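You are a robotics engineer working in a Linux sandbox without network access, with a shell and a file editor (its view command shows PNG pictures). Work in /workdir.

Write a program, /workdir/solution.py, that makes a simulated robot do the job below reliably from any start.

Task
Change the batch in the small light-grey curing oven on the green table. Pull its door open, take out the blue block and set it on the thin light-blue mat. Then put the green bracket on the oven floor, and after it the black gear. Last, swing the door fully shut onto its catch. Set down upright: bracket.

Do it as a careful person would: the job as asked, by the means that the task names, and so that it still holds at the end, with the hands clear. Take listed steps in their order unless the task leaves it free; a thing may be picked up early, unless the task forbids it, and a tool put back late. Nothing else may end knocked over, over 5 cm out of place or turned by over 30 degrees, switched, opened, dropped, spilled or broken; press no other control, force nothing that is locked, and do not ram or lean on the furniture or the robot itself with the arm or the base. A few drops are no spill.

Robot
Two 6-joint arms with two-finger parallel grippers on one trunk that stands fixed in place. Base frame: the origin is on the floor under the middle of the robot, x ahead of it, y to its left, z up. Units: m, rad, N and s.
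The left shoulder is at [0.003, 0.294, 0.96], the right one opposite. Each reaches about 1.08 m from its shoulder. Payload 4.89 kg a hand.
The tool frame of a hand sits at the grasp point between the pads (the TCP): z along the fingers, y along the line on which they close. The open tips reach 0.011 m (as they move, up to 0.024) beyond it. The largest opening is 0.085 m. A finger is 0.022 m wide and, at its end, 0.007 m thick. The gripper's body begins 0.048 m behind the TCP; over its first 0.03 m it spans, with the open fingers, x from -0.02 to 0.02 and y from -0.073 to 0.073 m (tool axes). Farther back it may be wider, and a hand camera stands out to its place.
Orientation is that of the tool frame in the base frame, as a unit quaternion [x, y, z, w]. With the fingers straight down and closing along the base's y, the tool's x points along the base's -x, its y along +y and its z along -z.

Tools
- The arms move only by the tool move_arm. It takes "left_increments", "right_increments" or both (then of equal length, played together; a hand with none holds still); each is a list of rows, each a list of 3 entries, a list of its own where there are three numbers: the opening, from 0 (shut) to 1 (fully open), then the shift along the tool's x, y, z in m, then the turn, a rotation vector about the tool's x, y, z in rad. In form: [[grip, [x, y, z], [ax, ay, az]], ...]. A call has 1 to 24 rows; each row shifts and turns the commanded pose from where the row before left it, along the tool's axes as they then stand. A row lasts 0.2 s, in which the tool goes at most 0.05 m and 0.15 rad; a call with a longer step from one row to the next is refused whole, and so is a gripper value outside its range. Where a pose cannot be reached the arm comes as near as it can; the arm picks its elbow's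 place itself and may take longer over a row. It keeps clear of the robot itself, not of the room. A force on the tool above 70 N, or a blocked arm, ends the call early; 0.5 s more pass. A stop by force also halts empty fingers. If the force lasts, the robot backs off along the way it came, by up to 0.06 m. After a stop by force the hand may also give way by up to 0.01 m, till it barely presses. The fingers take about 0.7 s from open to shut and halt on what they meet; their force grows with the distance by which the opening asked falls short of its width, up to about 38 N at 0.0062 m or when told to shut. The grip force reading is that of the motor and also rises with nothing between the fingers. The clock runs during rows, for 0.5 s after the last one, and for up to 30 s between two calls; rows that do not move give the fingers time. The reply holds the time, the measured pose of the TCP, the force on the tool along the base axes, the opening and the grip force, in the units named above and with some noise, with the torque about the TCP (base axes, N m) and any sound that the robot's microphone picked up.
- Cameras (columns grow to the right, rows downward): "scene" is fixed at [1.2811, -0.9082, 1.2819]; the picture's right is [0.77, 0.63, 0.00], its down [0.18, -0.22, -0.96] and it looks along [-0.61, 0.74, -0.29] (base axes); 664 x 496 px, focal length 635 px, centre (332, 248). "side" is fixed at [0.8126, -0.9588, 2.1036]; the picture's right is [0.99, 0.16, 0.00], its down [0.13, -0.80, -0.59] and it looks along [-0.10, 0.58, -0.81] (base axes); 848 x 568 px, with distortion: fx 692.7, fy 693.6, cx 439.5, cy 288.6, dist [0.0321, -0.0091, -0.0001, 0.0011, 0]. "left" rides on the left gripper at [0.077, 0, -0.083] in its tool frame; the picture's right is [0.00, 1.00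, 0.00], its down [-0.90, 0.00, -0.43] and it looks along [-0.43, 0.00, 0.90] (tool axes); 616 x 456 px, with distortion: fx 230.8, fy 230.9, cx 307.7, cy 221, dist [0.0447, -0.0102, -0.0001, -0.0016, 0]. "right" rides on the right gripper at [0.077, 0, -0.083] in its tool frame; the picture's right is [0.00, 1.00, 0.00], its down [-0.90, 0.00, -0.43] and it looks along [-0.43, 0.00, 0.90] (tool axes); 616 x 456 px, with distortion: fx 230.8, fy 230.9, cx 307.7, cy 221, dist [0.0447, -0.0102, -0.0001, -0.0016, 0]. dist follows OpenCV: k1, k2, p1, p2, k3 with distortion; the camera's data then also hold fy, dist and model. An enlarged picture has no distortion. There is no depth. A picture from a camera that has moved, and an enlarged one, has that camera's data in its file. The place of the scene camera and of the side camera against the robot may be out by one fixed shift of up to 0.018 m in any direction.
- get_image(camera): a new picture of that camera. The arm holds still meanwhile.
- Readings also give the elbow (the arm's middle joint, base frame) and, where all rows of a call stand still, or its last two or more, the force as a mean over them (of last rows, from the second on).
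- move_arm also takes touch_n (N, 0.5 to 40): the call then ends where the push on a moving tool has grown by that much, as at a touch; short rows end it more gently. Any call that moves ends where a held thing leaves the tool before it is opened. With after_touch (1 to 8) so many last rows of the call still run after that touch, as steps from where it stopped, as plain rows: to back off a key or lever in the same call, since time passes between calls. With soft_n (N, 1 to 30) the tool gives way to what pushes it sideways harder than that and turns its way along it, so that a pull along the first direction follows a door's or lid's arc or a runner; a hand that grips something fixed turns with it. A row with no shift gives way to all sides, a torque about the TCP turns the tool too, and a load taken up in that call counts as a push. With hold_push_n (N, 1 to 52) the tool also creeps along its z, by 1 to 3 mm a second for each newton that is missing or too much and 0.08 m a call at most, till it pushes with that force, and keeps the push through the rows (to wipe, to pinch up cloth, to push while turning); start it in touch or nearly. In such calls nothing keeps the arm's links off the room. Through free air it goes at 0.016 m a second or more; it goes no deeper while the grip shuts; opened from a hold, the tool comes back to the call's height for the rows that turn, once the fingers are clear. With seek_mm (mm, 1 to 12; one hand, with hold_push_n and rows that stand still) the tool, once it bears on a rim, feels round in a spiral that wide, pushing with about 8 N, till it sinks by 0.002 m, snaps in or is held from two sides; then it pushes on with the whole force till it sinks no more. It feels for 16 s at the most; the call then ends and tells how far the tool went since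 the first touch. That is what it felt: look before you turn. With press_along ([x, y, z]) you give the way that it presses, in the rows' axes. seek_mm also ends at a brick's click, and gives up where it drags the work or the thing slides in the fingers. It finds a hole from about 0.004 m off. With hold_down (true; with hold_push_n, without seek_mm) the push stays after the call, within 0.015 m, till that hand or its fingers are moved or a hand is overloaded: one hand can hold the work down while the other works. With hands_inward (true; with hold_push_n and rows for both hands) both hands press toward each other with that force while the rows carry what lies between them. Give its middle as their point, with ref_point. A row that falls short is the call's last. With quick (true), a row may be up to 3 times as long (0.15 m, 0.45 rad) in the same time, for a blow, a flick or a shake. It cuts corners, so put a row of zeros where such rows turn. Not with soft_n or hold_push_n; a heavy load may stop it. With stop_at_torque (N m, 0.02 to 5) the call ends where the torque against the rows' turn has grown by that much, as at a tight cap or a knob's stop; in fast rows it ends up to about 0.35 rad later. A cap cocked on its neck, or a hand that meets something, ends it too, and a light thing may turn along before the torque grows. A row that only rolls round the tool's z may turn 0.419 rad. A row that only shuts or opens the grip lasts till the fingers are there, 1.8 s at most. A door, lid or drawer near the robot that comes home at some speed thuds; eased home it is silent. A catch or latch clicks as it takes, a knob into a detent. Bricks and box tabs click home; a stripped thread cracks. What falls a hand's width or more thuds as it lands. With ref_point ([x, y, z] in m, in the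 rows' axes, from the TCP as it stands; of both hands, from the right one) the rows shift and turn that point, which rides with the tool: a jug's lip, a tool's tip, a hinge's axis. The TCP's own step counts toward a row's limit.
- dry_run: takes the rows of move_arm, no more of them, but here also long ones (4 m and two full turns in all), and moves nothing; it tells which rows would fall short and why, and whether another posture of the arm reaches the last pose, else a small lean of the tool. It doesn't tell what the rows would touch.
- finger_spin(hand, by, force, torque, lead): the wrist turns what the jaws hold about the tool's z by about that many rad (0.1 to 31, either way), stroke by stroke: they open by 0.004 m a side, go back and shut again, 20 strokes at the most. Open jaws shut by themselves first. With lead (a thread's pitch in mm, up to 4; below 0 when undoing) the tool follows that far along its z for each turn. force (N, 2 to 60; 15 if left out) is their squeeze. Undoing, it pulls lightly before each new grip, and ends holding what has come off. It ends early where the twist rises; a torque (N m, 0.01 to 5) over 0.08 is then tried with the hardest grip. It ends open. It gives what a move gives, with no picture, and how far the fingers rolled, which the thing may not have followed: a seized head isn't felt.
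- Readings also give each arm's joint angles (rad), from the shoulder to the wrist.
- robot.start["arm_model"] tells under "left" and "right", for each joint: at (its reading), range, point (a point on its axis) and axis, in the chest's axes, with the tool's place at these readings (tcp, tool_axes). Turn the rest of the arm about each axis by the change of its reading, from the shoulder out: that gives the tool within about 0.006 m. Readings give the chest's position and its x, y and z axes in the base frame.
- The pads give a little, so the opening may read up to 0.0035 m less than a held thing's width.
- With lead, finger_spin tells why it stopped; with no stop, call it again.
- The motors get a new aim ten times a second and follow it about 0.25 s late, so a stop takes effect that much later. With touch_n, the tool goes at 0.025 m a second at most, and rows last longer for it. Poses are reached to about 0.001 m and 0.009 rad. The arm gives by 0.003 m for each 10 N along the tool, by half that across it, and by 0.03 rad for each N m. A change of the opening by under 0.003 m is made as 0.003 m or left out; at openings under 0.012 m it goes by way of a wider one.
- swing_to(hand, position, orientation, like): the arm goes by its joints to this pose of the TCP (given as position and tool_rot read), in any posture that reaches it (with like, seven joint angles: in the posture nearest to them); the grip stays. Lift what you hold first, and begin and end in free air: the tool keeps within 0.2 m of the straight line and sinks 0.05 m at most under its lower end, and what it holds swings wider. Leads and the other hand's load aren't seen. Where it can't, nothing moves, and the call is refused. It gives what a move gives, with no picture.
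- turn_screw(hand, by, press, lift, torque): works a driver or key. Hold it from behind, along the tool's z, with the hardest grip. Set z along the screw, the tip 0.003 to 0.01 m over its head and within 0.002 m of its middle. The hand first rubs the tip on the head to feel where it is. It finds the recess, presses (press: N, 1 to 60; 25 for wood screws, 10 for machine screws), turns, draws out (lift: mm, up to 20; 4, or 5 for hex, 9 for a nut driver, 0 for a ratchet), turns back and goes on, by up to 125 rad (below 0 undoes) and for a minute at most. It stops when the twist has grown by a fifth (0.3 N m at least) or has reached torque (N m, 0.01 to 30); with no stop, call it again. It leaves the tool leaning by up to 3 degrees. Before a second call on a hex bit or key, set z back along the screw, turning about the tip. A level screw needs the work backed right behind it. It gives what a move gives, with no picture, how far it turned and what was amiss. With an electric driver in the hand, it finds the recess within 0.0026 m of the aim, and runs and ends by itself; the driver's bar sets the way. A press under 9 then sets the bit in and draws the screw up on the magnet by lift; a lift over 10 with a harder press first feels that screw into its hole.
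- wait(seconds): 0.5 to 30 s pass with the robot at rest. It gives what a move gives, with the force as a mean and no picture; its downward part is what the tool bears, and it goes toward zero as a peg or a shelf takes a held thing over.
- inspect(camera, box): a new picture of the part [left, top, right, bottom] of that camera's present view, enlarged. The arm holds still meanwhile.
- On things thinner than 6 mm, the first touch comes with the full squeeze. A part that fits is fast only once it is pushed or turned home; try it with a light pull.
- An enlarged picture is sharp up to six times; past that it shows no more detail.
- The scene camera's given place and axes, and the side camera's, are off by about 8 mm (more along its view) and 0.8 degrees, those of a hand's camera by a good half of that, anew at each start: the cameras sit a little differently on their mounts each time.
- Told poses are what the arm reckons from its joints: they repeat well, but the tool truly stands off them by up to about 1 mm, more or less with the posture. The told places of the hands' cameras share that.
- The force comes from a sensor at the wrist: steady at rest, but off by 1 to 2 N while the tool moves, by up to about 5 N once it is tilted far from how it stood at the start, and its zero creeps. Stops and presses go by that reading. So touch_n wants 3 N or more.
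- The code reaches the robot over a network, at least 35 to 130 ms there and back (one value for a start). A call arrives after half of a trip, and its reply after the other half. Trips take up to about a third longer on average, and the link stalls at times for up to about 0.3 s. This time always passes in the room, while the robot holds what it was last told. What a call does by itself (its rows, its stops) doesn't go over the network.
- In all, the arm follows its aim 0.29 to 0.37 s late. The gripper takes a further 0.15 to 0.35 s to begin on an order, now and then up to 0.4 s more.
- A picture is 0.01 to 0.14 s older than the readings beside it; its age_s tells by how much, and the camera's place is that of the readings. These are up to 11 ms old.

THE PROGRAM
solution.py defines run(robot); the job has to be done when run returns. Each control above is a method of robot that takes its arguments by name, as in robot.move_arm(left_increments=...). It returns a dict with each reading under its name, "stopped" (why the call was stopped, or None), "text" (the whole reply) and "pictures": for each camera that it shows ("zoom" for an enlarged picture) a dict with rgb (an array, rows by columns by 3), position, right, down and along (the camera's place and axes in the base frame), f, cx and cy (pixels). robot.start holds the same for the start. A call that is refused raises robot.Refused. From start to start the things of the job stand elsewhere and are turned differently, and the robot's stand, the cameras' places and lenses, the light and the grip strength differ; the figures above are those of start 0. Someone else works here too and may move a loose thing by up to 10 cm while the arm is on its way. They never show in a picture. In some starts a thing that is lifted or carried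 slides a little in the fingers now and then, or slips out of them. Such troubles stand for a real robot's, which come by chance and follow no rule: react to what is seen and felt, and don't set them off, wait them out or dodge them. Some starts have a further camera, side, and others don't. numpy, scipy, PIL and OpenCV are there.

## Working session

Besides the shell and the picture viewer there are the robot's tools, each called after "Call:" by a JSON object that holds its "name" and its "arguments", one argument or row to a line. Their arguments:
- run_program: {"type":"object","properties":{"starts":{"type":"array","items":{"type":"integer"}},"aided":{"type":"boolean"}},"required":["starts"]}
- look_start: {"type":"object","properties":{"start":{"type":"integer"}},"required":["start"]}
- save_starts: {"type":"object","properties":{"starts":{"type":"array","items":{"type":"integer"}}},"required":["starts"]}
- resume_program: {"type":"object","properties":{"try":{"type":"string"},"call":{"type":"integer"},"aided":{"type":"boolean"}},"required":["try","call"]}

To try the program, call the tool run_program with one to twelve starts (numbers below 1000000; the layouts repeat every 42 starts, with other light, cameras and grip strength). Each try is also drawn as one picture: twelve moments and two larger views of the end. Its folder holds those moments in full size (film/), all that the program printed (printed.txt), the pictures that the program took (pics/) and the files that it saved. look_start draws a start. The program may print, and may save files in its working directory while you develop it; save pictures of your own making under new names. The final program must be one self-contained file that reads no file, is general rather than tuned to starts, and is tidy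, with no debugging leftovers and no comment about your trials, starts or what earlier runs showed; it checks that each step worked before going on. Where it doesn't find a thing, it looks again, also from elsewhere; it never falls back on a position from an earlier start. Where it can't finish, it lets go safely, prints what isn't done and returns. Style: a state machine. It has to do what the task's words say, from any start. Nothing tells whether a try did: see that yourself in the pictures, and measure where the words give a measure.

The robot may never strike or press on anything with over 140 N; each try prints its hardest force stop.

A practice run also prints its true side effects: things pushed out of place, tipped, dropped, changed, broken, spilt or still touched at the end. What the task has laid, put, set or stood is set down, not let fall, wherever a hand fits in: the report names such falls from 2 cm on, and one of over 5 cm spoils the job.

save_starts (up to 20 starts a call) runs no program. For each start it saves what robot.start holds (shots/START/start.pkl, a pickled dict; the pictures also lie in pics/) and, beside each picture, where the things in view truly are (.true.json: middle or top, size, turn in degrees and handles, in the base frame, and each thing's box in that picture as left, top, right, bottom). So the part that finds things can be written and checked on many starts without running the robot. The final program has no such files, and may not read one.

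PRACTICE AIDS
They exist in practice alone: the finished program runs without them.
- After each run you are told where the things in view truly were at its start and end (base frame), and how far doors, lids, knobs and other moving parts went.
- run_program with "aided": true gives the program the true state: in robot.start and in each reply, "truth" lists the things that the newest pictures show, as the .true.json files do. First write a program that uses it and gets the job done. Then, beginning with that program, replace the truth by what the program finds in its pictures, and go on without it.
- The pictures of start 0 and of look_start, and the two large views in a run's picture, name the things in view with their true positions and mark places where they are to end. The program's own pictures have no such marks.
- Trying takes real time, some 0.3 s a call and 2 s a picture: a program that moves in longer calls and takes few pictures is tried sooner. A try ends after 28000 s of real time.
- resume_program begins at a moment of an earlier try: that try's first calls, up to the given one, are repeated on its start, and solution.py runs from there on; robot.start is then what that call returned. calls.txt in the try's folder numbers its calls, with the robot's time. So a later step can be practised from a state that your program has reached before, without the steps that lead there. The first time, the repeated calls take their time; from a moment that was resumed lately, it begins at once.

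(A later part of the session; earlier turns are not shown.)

```bash
cd /workdir && cat src/a_base.py src/b_arm.py src/c_world.py src/d_motion.py
```

```text
import collections
import itertools
import math

import cv2
import numpy as np
from scipy import ndimage, optimize
from scipy.spatial.transform import Rotation

rad = math.radians
UP = np.array([0.0, 0.0, 1.0])


class Trouble(Exception):
    """A step could not be carried out."""


# ---------------------------------------------------------------------------
# Poses and cameras
# ---------------------------------------------------------------------------

def pose(rot=None, pos=None):
    T = np.eye(4)
    if rot is not None:
        T[:3, :3] = rot
    if pos is not None:
        T[:3, 3] = pos
    return T


def rot_z(angle):
    c, s = math.cos(angle), math.sin(angle)
    return np.array([[c, -s, 0.0], [s, c, 0.0], [0.0, 0.0, 1.0]])


def flat_pose(x, y, z, yaw):
    return pose(rot_z(yaw), (x, y, z))


def yaw_of(T):
    return math.atan2(T[1, 0], T[0, 0])


def apply(T, points):
    return np.asarray(points, float) @ T[:3, :3].T + T[:3, 3]


def shifted(T, step):
    """The pose, or each of the poses, moved by a step given in the base frame."""
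    T = np.array(T)
    T[..., :3, 3] += step
    return T


def backed(T, distance):
    """The tool pose drawn back along its fingers."""
    return shifted(T, -distance * T[:3, 2])


def nudged(T, twist):
    """The pose moved by a shift and a rotation vector in its own axes."""
    return T @ pose(Rotation.from_rotvec(twist[3:]).as_matrix(), twist[:3])


def wrap(angle):
    return (angle + np.pi) % (2 * np.pi) - np.pi


def tool_axes(heading, pitch, roll=0.0):
    """Tool axes for fingers that point along `heading`, `pitch` below level.

    With roll 0 the jaws close level and the camera is on top; with roll pi it is underneath.
    """
    ch, sh, cp, sp = math.cos(heading), math.sin(heading), math.cos(pitch), math.sin(pitch)
    level = np.array([[sp * ch, sh, cp * ch], [sp * sh, -ch, cp * sh], [cp, 0.0, -sp]])
    return level @ rot_z(roll)


def pose_gap(A, B):
    turn = Rotation.from_matrix(A[:3, :3].T @ B[:3, :3]).magnitude()
    return float(np.linalg.norm(A[:3, 3] - B[:3, 3])), float(turn)


def between(A, B, step=0.01, turn=0.05):
    """Poses on the straight way from A (left out) to B."""
    far, angle = pose_gap(A, B)
    n = max(1, math.ceil(far / step), math.ceil(angle / turn))
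    vec = Rotation.from_matrix(A[:3, :3].T @ B[:3, :3]).as_rotvec()
    t = np.arange(1, n + 1)[:, None] / n
    out = np.tile(np.eye(4), (n, 1, 1))
    out[:, :3, :3] = A[:3, :3] @ Rotation.from_rotvec(t * vec).as_matrix()
    out[:, :3, 3] = A[:3, 3] + t * (B[:3, 3] - A[:3, 3])
    return out


def through(corners, step=0.025, turn=0.12):
    """Poses on the straight ways from each corner to the next, the first corner included."""
    return np.vstack([corners[0][None]] + [between(a, b, step, turn) for a, b in zip(corners, corners[1:])])


class View:
    """A picture with the place and lens of its camera."""

    def __init__(self, picture, camera):
        self.camera = camera
        self.rgb = np.ascontiguousarray(picture["rgb"], np.uint8)
        axes = np.column_stack([picture["right"], picture["down"], picture["along"]])
        self.told = pose(Rotation.from_matrix(axes).as_matrix(), picture["position"])
        self.T = self.told
        self.f = np.array([picture["f"], picture.get("fy", picture["f"])], float)
        self.c = np.array([picture["cx"], picture["cy"]], float) - 0.5
        self.dist = np.array(picture.get("dist", np.zeros(5)), float)
        self.size = np.array(self.rgb.shape[1::-1])
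        self.in_front, self.door = [], 0.0

    def _distorted(self, x, y):
        k1, k2, p1, p2, k3 = self.dist
        r2 = np.minimum(x * x + y * y, 3.5)
        gain = 1 + r2 * (k1 + r2 * (k2 + r2 * k3))
        return (x * gain + 2 * p1 * x * y + p2 * (r2 + 2 * x * x),
                y * gain + p1 * (r2 + 2 * y * y) + 2 * p2 * x * y)

    def project(self, points, T=None):
        """Pixels of points in the base frame; those behind the camera land far outside."""
        T = self.T if T is None else T
        p = (np.asarray(points) - T[:3, 3]) @ T[:3, :3]
        depth = np.maximum(p[..., 2], 1e-3)
        x, y = np.clip(p[..., 0] / depth, -9, 9), np.clip(p[..., 1] / depth, -9, 9)
        if self.dist.any():
            x, y = self._distorted(x, y)
        x = np.where(p[..., 2] > 0.01, x, 99.0)
        return np.stack([x, y], -1) * self.f + self.c

    def rays(self, pixels):
        seen = (np.asarray(pixels, float) - self.c) / self.f
        xy = seen.copy()
        for _ in range(8 if self.dist.any() else 0):
            xy += seen - np.stack(self._distorted(xy[..., 0], xy[..., 1]), -1)
        return np.concatenate([xy, np.ones_like(xy[..., :1])], -1) @ self.T[:3, :3].T

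    def on_level(self, pixels, z):
        """The points at height z that the pixels show."""
        d = self.rays(pixels)
        reach = (z - self.T[2, 3]) / np.minimum(d[..., 2:], -1e-3)
        return self.T[:3, 3] + d * reach

    def inside(self, pixels, margin=0.0):
        return ((pixels >= margin) & (pixels <= self.size - 1 - margin)).all(-1)

    def grey(self):
        return cv2.cvtColor(self.rgb, cv2.COLOR_RGB2GRAY).astype(np.float32)

    def unblocked(self):
        """1 where none of the balls `in_front` (the robot) covers the picture, else 0."""
        mask = np.ones(self.rgb.shape[:2], np.float32)
        for middles, radii in self.in_front:
            depths = (middles - self.T[:3, 3]) @ self.T[:3, 2]
            for pixel, radius, depth in zip(self.project(middles), radii, depths):
                if depth > 1.2 * radius and self.inside(pixel, -300):
                    cv2.circle(mask, pixel.round().astype(int).tolist(), int(1.1 * self.f[0] * radius / depth + 2), 0.0, -1)
        return mask


# ---------------------------------------------------------------------------
# Arm kinematics and shape
# ---------------------------------------------------------------------------

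UPPER_ARM, FOREARM, WRIST_LINK, HAND_LENGTH = 0.425, 0.392, 0.1, 0.242
SHOULDER_SIDE, ELBOW_SIDE, WRIST_SIDE = 0.138, 0.007, 0.134
MAX_OPENING = 0.085
HAND_CAMERA = np.array([0.077, 0.0, -0.083])
JOINT_LOW = np.array([-2.90, -1.55, 0.20, -1.08, 0.25, -3.02])
JOINT_HIGH = np.array([2.90, 1.85, 2.75, 4.68, 2.80, 3.02])


def ball_row(a, b, radius, spacing=0.8):
    """Balls (x, y, z, r) that fill a capsule."""
    a, b = np.array(a, float), np.array(b, float)
    n = max(1, math.ceil(np.linalg.norm(b - a) / (radius * spacing)))
    return np.column_stack([np.linspace(a, b, n + 1), np.full(n + 1, radius)])


def tip_reach(opening):
    """How far the fingertips stand out beyond the TCP."""
    return math.sqrt(0.0575 ** 2 - (opening / 2 - 0.0057) ** 2) - 0.033


def finger_balls(opening):
    """The two pads and their backs in the tool frame."""
    tip, half = tip_reach(opening), opening / 2
    rows = []
    for side in (-1, 1):
        for x in (-0.0075, 0.0075):
            y = side * (half + 0.004)
            rows.append(ball_row((x, y, tip - 0.0035), (x, y, tip - 0.0335), 0.0045, 1.7))
        rows.append(ball_row((0, side * (half + 0.007), tip - 0.025), (0, side * (half + 0.012), tip - 0.05), 0.012, 1.1))
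    return np.vstack(rows)


def hand_balls(opening):
    """The gripper's linkage, body and camera in the tool frame."""
    tip, half = tip_reach(opening), opening / 2
    rows = [ball_row((0, 0, -0.095), (0, 0, -0.135), 0.042, 0.5),
            [(0.08, 0, -0.09, 0.026), (0.056, 0, -0.104, 0.016)]]
    for side in (-1, 1):
        knuckle = side * (0.052 + 0.22 * half)
        rows.append(np.linspace((0, side * (half + 0.019), tip - 0.052, 0.014), (0, knuckle, -0.077, 0.015), 4))
        rows.append(np.linspace((0, side * (half + 0.004), tip - 0.05, 0.019), (0, side * 0.03, -0.08, 0.025), 3))
    return np.vstack(rows)


class Arm:
    """Kinematics of one arm. The left arm is the mirror image of the right one."""

    SHOULDER = np.vstack([ball_row((0, -0.01, 0), (0, 0.155, 0), 0.064), ball_row((0, 0, -0.1), (0, 0, 0.025), 0.064)])
    HOUSING = np.array(list(itertools.product(np.linspace(-0.049, 0.049, 9), np.linspace(0.07, 0.205, 16), [-0.06])))
    UPPER = np.vstack([ball_row((0, SHOULDER_SIDE, 0.06), (0, SHOULDER_SIDE, 0.38), 0.054),
                       ball_row((0, 0.015, UPPER_ARM), (0, 0.155, UPPER_ARM), 0.064)])
    FORE = np.vstack([ball_row((0, ELBOW_SIDE, 0.07), (0, ELBOW_SIDE, 0.36), 0.043),
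                      ball_row((0, -0.03, FOREARM), (0, 0.1, FOREARM), 0.045)])
    WRIST = ball_row((-0.028, WRIST_SIDE, 0), (0.07, WRIST_SIDE, 0), 0.044, 0.6)
    FLANGE = ball_row((0, 0, -HAND_LENGTH - 0.032), (0, 0, -0.16), 0.045, 0.6)

    def __init__(self, side, start):
        self.side = side
        self.mirror = np.array([1.0, -1.0 if side == "left" else 1.0, 1.0])
        self.base = np.add(start["chest position"], start["arm_model"][side]["point"][0])
        self.low, self.high = JOINT_LOW.copy(), JOINT_HIGH.copy()

    def _mirrored(self, R):
        return R * self.mirror[:, None] * self.mirror

    @staticmethod
    def _links(q):
        """Axes and origins of shoulder, upper arm, forearm, wrist and tool, unmirrored."""
        zero = np.zeros(len(q))
        ahead = np.stack([np.cos(q[:, 0]), np.sin(q[:, 0]), zero], -1)
        across = np.stack([-ahead[:, 1], ahead[:, 0], zero], -1)

        def leaning(angle):
            c, s = np.cos(angle)[:, None], np.sin(angle)[:, None]
            return np.stack([c * ahead - s * UP, across, s * ahead + c * UP], -1)

        upper, fore, wrist = leaning(q[:, 1]), leaning(q[:, 1] + q[:, 2]), leaning(q[:, 1] + q[:, 2] - q[:, 3])
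        elbow = UPPER_ARM * upper[:, :, 2]
        wrist_at = elbow + FOREARM * fore[:, :, 2]
        z = across * np.cos(q[:, 4:5]) - wrist[:, :, 2] * np.sin(q[:, 4:5])
        x = -wrist[:, :, 0] * np.cos(q[:, 5:6]) - np.cross(z, wrist[:, :, 0]) * np.sin(q[:, 5:6])
        tcp = wrist_at + WRIST_SIDE * across + WRIST_LINK * wrist[:, :, 0] + HAND_LENGTH * z
        origin = np.zeros_like(ahead)
        return ((leaning(zero), origin), (upper, origin), (fore, elbow), (wrist, wrist_at),
                (np.stack([x, np.cross(z, x), z], -1), tcp))

    def forward(self, q):
        R, p = self._links(np.atleast_2d(q))[-1]
        T = np.tile(np.eye(4), (len(p), 1, 1))
        T[:, :3, :3], T[:, :3, 3] = self._mirrored(R), p * self.mirror + self.base
        return T if np.ndim(q) == 2 else T[0]

    def inverse(self, T):
        """Joint angles (elbow up, wrist as at the start) for tool poses, and which of them can be had."""
        T = np.asarray(T).reshape(-1, 4, 4)
        R = self._mirrored(T[:, :3, :3])
        x, z = R[:, :, 0], R[:, :, 2]
        centre = (T[:, :3, 3] - self.base) * self.mirror - HAND_LENGTH * z
        radius = np.maximum(np.hypot(centre[:, 0], centre[:, 1]), WRIST_SIDE)
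        q0 = wrap(np.arctan2(centre[:, 1], centre[:, 0]) - np.arcsin(WRIST_SIDE / radius))
        ahead = np.stack([np.cos(q0), np.sin(q0), 0 * q0], -1)
        q4 = np.arccos(np.clip(z[:, 1] * ahead[:, 0] - z[:, 0] * ahead[:, 1], -1, 1))
        lean = np.arctan2(-(z * ahead).sum(-1), -z[:, 2])
        link = np.cos(lean)[:, None] * ahead - np.sin(lean)[:, None] * UP
        q5 = np.arctan2(-(x * np.cross(z, link)).sum(-1), -(x * link).sum(-1))
        wrist = centre - WRIST_LINK * link
        out, up = (wrist * ahead).sum(-1), wrist[:, 2]
        q2 = np.arccos(np.clip((out ** 2 + up ** 2 - UPPER_ARM ** 2 - FOREARM ** 2) / (2 * UPPER_ARM * FOREARM), -1, 1))
        q1 = np.arctan2(out, up) - np.arctan2(FOREARM * np.sin(q2), UPPER_ARM + FOREARM * np.cos(q2))
        q3 = wrap(q1 + q2 - lean - 1.8) + 1.8
        q = np.stack([q0, q1, q2, q3, q4, q5], -1)
        return q, self.allowed(q)

    def allowed(self, q):
        """Within the joints' ranges, and with the wrist well off the shoulder's axis."""
        out = (UPPER_ARM * np.sin(q[:, 1]) + FOREARM * np.sin(q[:, 1] + q[:, 2])
               + WRIST_LINK * np.cos(q[:, 1] + q[:, 2] - q[:, 3]))
        return (q >= self.low).all(-1) & (q <= self.high).all(-1) & (out > 0.1)

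    def spare(self, obstacles, now):
        """Narrows the first joint's range round `now`: the shoulder's housing hangs as low as the table's top."""
        q = np.zeros((291, 6))
        q[:, 0] = np.linspace(JOINT_LOW[0], JOINT_HIGH[0], len(q))
        outline = (self.HOUSING @ self._links(q)[0][0].transpose(0, 2, 1)) * self.mirror + self.base
        blocked = q[np.min([obstacle.distance(outline).min(1) for obstacle in obstacles], 0) < 0.003, 0]
        self.low[0] = min(now, blocked[blocked < now].max(initial=JOINT_LOW[0]))
        self.high[0] = max(now, blocked[blocked >= now].min(initial=JOINT_HIGH[0]))

    def balls(self, q, tool):
        """For each link, the middles (posture, ball, 3) and the radii of its balls; `tool` rides with the hand."""
        parts = (self.SHOULDER, self.UPPER, self.FORE, self.WRIST, np.vstack([self.FLANGE, tool]) * [*self.mirror, 1])
        return [((part[:, :3] @ R.transpose(0, 2, 1) + p[:, None]) * self.mirror + self.base, part[:, 3])
                for (R, p), part in zip(self._links(np.atleast_2d(q)), parts)]


# ---------------------------------------------------------------------------
# The things of the job. The oven's frame has its origin on the floor under the hinge,
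# x along the shut door toward the handle and y into the oven.
# ---------------------------------------------------------------------------

TABLE_Z, MAT_Z, FLOOR_Z = 0.900, 0.903, 0.940
OVEN_LO, OVEN_HI = np.array([-0.004, 0.021, TABLE_Z]), np.array([0.398, 0.382, 1.199])
CAVITY_LO, CAVITY_HI = np.array([0.017, 0.021, FLOOR_Z]), np.array([0.297, 0.358, 1.170])
DOOR_LO, DOOR_HI = np.array([-0.003, 0.003, 0.930]), np.array([0.298, 0.019, 1.168])
HANDLE = np.array([0.256, -0.032, 1.049])
HANDLE_RADIUS, HANDLE_HALF = 0.006, 0.063
DIAL = ((0.33, -0.002, 1.01), (0.37, 0.021, 1.05))
MAT_HALF, TABLE_EDGE = np.array([0.125, 0.2]), -0.317
BENCH = ((-0.14, -0.36, 0.0), (2.4, 0.6, TABLE_Z + 0.002))
BACK_WALL = ((-0.1, 0.41, 0.0), (2.4, 0.9, 2.2))
ROBOT_BODY = [((-0.13, -0.56, 0.74), (0.17, 0.56, 0.80)), ((-0.085, -0.03, 0.8), (-0.02, 0.03, 1.75)),
              ((-0.12, -0.09, 1.62), (0.08, 0.09, 1.85))]


def oven_walls():
    (x0, y0, z0), (x1, y1, z1) = OVEN_LO, OVEN_HI
    (a0, _, c0), (a1, b1, c1) = CAVITY_LO, CAVITY_HI
    return [((x0, y0, z0), (x1, y1, c0)), ((x0, y0, c1), (x1, y1, z1)), ((x0, y0, z0), (a0, y1, z1)),
            ((a1, y0, z0), (x1, y1, z1)), ((x0, b1, z0), (x1, y1, z1))]


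def door_pose(oven, angle):
    return oven @ pose(rot_z(-angle))


def door_boxes(with_handle=True):
    boxes = [(DOOR_LO, DOOR_HI)]
    if with_handle:
        boxes.append((HANDLE - (HANDLE_RADIUS, HANDLE_RADIUS, HANDLE_HALF), HANDLE + (HANDLE_RADIUS, 0.032, HANDLE_HALF)))
    return boxes


def hidden(eye, points, boxes):
    """Which points lie behind one of the boxes, seen from the eye."""
    ray = points - eye
    ray = np.where(np.abs(ray) < 1e-9, 1e-9, ray)
    covered = np.zeros(ray.shape[:-1], bool)
    for lo, hi in boxes:
        a, b = (lo - eye) / ray, (hi - eye) / ray
        enter, leave = np.minimum(a, b).max(-1), np.maximum(a, b).min(-1)
        covered |= (enter < leave) & (enter < 1) & (leave > 0)
    return covered


def shielded(eye, points, door):
    """Whether the oven or its door hides points from the eye; all in the oven's frame."""
    turn = rot_z(-door)
    return hidden(eye, points, np.array(oven_walls())) | hidden(eye @ turn, points @ turn, [(DOOR_LO, DOOR_HI)])


# ---------------------------------------------------------------------------
# Obstacles and the free space between them
# ---------------------------------------------------------------------------

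GOOD_GAP, LEAST_GAP = 0.02, 0.006


class Boxes:
    """Boxes, given by two corners, that stand square to one frame; round ones are upright cylinders.

    Fingertips and loads may come much nearer to touchable ones than the rest of the arm may;
    the rest may come nearer by `leeway`.
    """

    def __init__(self, T, corners, touchable=False, is_round=False, leeway=0.0):
        corners = np.array(corners, np.float32).reshape(-1, 2, 3)
        self.rot, self.pos = T[:3, :3].astype(np.float32), T[:3, 3].astype(np.float32)
        self.middle, self.half = corners.mean(1), (corners[:, 1] - corners[:, 0]) / 2
        self.touchable, self.is_round, self.leeway = touchable, is_round, leeway

    def distance(self, points):
        x, y, z = np.moveaxis((points.astype(np.float32) - self.pos) @ self.rot, -1, 0).copy()
        if self.is_round:
            x, y = np.hypot(x, y), np.zeros_like(y)
        nearest = np.full(x.shape, 9.0, np.float32)
        for middle, half in zip(self.middle, self.half):
            a, b, c = (np.maximum(np.abs(p - m) - h, 0) for p, m, h in zip((x, y, z), middle, half))
            np.minimum(nearest, a * a + b * b + c * c, out=nearest)
        return np.sqrt(nearest)


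class Balls:
    """An obstacle made of balls."""

    touchable = False

    def __init__(self, middles, radii):
        self.middles, self.radii = middles.astype(np.float32), radii.astype(np.float32)

    def distance(self, points):
        p = points.astype(np.float32)
        square = (p * p).sum(-1)[..., None] - 2 * p @ self.middles.T + (self.middles ** 2).sum(-1)
        return (np.sqrt(np.maximum(square, 0)) - self.radii).min(-1)


class Clutter:
    """Whatever else stands on the table, from a map of heights over the cells of the oven's frame."""

    touchable = False
    CELL = 0.01
    X, Y = np.arange(-0.10, 1.0, CELL), np.arange(-0.40, 0.40, CELL)
    Z = TABLE_Z + np.arange(0.5, 32) * CELL

    def __init__(self, oven, heights):
        self.to_oven = np.linalg.inv(oven)
        self.heights = heights  # DBG
        solid = self.Z - TABLE_Z < heights[..., None]
        self.field = np.where(solid, -0.5, ndimage.distance_transform_edt(~solid)).astype(np.float32) * self.CELL

    @classmethod
    def cells(cls):
        return np.stack(np.meshgrid(cls.X, cls.Y, indexing="ij"), -1)

    def distance(self, points):
        index = (apply(self.to_oven, points) - (self.X[0], self.Y[0], self.Z[0])) / self.CELL
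        within = np.clip(index, 0, np.array(self.field.shape) - 1)
        near = ndimage.map_coordinates(self.field, np.moveaxis(within, -1, 0), order=1)
        beyond = np.linalg.norm(index - within, axis=-1) * self.CELL
        return np.where(beyond > 0.02, np.hypot(np.maximum(near, 0), beyond), near)


def gap_between(a, b):
    """For each posture, the least gap between two sets of balls."""
    (A, ra), (B, rb) = a, b
    square = (A * A).sum(-1)[:, :, None] - 2 * A @ B.transpose(0, 2, 1) + (B * B).sum(-1)[:, None]
    return (np.sqrt(np.maximum(square, 0)) - ra[:, None] - rb).min((1, 2))


def gap_to(obstacles, middles, radii, delicate):
    """The least gap of each set of balls; the last `delicate` balls may come near touchable things."""
    least = np.full(len(middles), 9.0)
    for obstacle in obstacles:
        gap = obstacle.distance(middles) - radii
        if obstacle.touchable:
            gap[:, -delicate:] *= 5
            gap[:, :-delicate] += obstacle.leeway
        least = np.minimum(least, gap.min(1))
    return least


class Space:
    """Tells how clear of its surroundings an arm is, and finds ways through them."""

    def __init__(self, arm, obstacles, opening):
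        self.arm, self.obstacles = arm, obstacles
        self.tool = np.vstack([hand_balls(opening), finger_balls(opening)])
        self.tips = len(finger_balls(opening))

    def gaps(self, q):
        """The least gap for each posture."""
        shoulder, upper, fore, wrist, tool = self.arm.balls(q, self.tool)
        middles, radii = (np.concatenate([part[k] for part in (upper, fore, wrist, tool)], 1 - k) for k in (0, 1))
        hand = (tool[0][:, -len(self.tool)::3], tool[1][-len(self.tool)::3])
        trunk = (np.concatenate([shoulder[0], upper[0][:, ::2]], 1), np.concatenate([shoulder[1], upper[1][::2]]))
        ends = (np.concatenate([wrist[0], tool[0][:, :-self.tips:2], fore[0][:, -4:]], 1),
                np.concatenate([wrist[1], tool[1][:-self.tips:2], fore[1][-4:]]))
        own = np.minimum(gap_between(ends, trunk), gap_between(hand, fore)) - 0.005
        return np.minimum(gap_to(self.obstacles, middles, radii, self.tips), own)

    def rate(self, poses):
        """The least gap for each tool pose; -1 for those out of reach."""
        q, ok = self.arm.inverse(poses)
        gaps = np.full(len(q), -1.0)
        if ok.any():
            gaps[ok] = self.gaps(q[ok])
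        return gaps

    def rate_way(self, poses):
        """The least gap along a row of poses; -1 where the arm can't follow it."""
        q, ok = self.arm.inverse(np.array(poses))
        if not ok.all() or np.abs(np.diff(q, axis=0)).max(initial=0) > 0.8:
            return -1.0
        return float(self.gaps(q).min())

    def route(self, start, goal, margin=0.03, rounds=1500):
        """Corners of a free way through joint space, or None."""
        weight = np.array([0.7, 0.7, 0.5, 0.3, 0.3, 0.1])
        ends = np.array([start, goal])
        end_gap = self.gaps(ends) - 0.003
        rng = np.random.default_rng(0)

        def length(a, b):
            return np.linalg.norm((a - b) * weight, axis=-1)

        def free_part(a, b):
            q = np.linspace(a, b, 2 + int(length(a, b) / 0.015))[1:]
            away = length(q[:, None], ends)
            need = np.minimum(margin, (end_gap + 0.12 * away).min(1))
            good = (self.arm.allowed(q) | (away[:, 0] < 0.05)) & (self.gaps(q) >= need)
            return q[:np.argmin(np.append(good, False))], good.all()

        def branch(tree, k):
            nodes, parents = tree
            return [] if k < 0 else branch(tree, parents[k]) + [nodes[k]]

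        def grow(tree, aim, limit):
            nodes, parents = tree
            k = int(np.argmin(length(np.array(nodes), aim)))
            part = min(1.0, limit / max(length(nodes[k], aim), 1e-9))
            q, whole = free_part(nodes[k], nodes[k] + part * (aim - nodes[k]))
            if len(q) == 0:
                return None, False
            nodes.append(q[-1] if whole else q[len(q) // 2])
            parents.append(k)
            return nodes[-1], whole and part == 1.0

        if free_part(start, goal)[1]:
            return ends
        trees = [([start], [-1]), ([goal], [-1])]
        low, high = np.maximum(ends.min(0) - 1.0, self.arm.low), np.minimum(ends.max(0) + 1.0, self.arm.high)
        for k in range(rounds):
            new, _ = grow(trees[k % 2], rng.uniform(low, high), 0.25)
            if new is not None and grow(trees[1 - k % 2], new, 9.0)[1]:
                way = branch(trees[0], len(trees[0][0]) - 1) + branch(trees[1], len(trees[1][0]) - 1)[-2::-1]
                break
        else:
            return None
        for _ in range(80):
            if len(way) < 3:
                break
            i, j = np.sort(rng.choice(len(way) - 1, 2, replace=False))
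            a, b = (way[k] + rng.random() * (way[k + 1] - way[k]) for k in (i, j))
            if free_part(a, b)[1]:
                way = way[:i + 1] + [a, b] + way[j + 1:]
        return np.array(way)


# ---------------------------------------------------------------------------
# Moving a hand
# ---------------------------------------------------------------------------

class Hand:
    """One arm with its gripper; turns poses into the rows of move_arm."""

    def __init__(self, robot, side):
        self.robot, self.side = robot, side
        self.arm = Arm(side, robot.start)
        self.reading = robot.start
        self.aim = self.measured()
        self.opening = MAX_OPENING
        self.heard_click = False

    def read(self, name):
        return np.array(self.reading[f"{self.side}_{name}"], float)

    def measured(self):
        return pose(Rotation.from_quat(self.read("tool_rot")).as_matrix(), self.read("position"))

    def joints(self):
        return np.delete(self.read("joint angles"), 2)

    def width(self):
        return float(self.read("grip_width"))

    def force(self):
        return self.read("ft_force")

    def balls(self, padding):
        tool = np.vstack([hand_balls(self.width()), finger_balls(self.width())])
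        parts = self.arm.balls(self.joints(), tool)
        return np.vstack([middles[0] for middles, _ in parts]), np.concatenate([radii for _, radii in parts]) + padding

    def feel(self, poses, **options):
        """Goes through the poses, one a row. Returns why it was stopped, or None."""
        grip = float(np.clip(self.opening / MAX_OPENING, 0, 1))
        for first in range(0, len(poses), 24):
            rows, before = [], self.aim
            for T in poses[first:first + 24]:
                step = np.linalg.inv(before) @ T
                rows.append([grip, step[:3, 3].tolist(), Rotation.from_matrix(step[:3, :3]).as_rotvec().tolist()])
                before = T
            self.reading = self.robot.move_arm(**{f"{self.side}_increments": rows}, **options)
            self.aim = before
            self.heard_click |= "click" in self.reading["text"]
            debug_move(self, len(rows), options)  # DBG
            why = self.reading["stopped"] or next((name for name in self.reading if "out of reach" in name), None)
            if why or "hold_push_n" in options:
                self.aim = self.measured()
            if why:
                return why
        return None

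    def follow(self, poses, **options):
        why = self.feel(poses, **options)
        if why:
            raise Trouble(why)

    def line(self, *corners, step=0.03, **options):
        self.follow(through([self.aim, *corners], step)[1:], **options)

    def travel(self, way):
        """Follows the corners of a way through joint space."""
        fine = np.vstack([np.linspace(a, b, 2 + int(np.abs(b - a).max() / 0.01))[1:] for a, b in zip(way, way[1:])])
        path = self.arm.forward(fine)
        turns = Rotation.from_matrix(path[:-1, :3, :3].transpose(0, 2, 1) @ path[1:, :3, :3]).magnitude()
        shifts = np.linalg.norm(np.diff(path[:, :3, 3], axis=0), axis=1)
        cost = np.max([turns / 0.135, shifts / 0.045, np.abs(np.diff(fine, axis=0)).max(1, initial=0) / 0.2], 0)
        progress = np.append(0, np.cumsum(cost))
        marks = np.linspace(0, progress[-1], math.ceil(progress[-1]) + 1)[1:]
        q = np.column_stack([np.interp(marks, progress, column) for column in fine.T])
        self.follow(through([self.aim, *self.arm.forward(np.vstack([q[:-1], way[-1:]]))], 0.049, 0.145)[1:])

    def grip(self, opening):
        if opening != self.opening:
            self.opening = opening
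            self.follow([self.aim])

    def lower(self, depth, force):
        """Sinks by up to `depth` until the hand meets something. Returns whether it did."""
        why = self.feel(between(self.aim, shifted(self.aim, -depth * UP), 0.0015), touch_n=force)
        if why and "as much as was asked" not in why:
            raise Trouble(why)
        return bool(why)

    def rest(self):
        self.reading = self.robot.wait(seconds=0.5)
        far, turn = pose_gap(self.aim, self.measured())
        if far > 0.004 or turn > 0.025:
            debug_note("resync", round(far, 4), round(turn, 3))  # DBG
            self.aim = self.measured()
```

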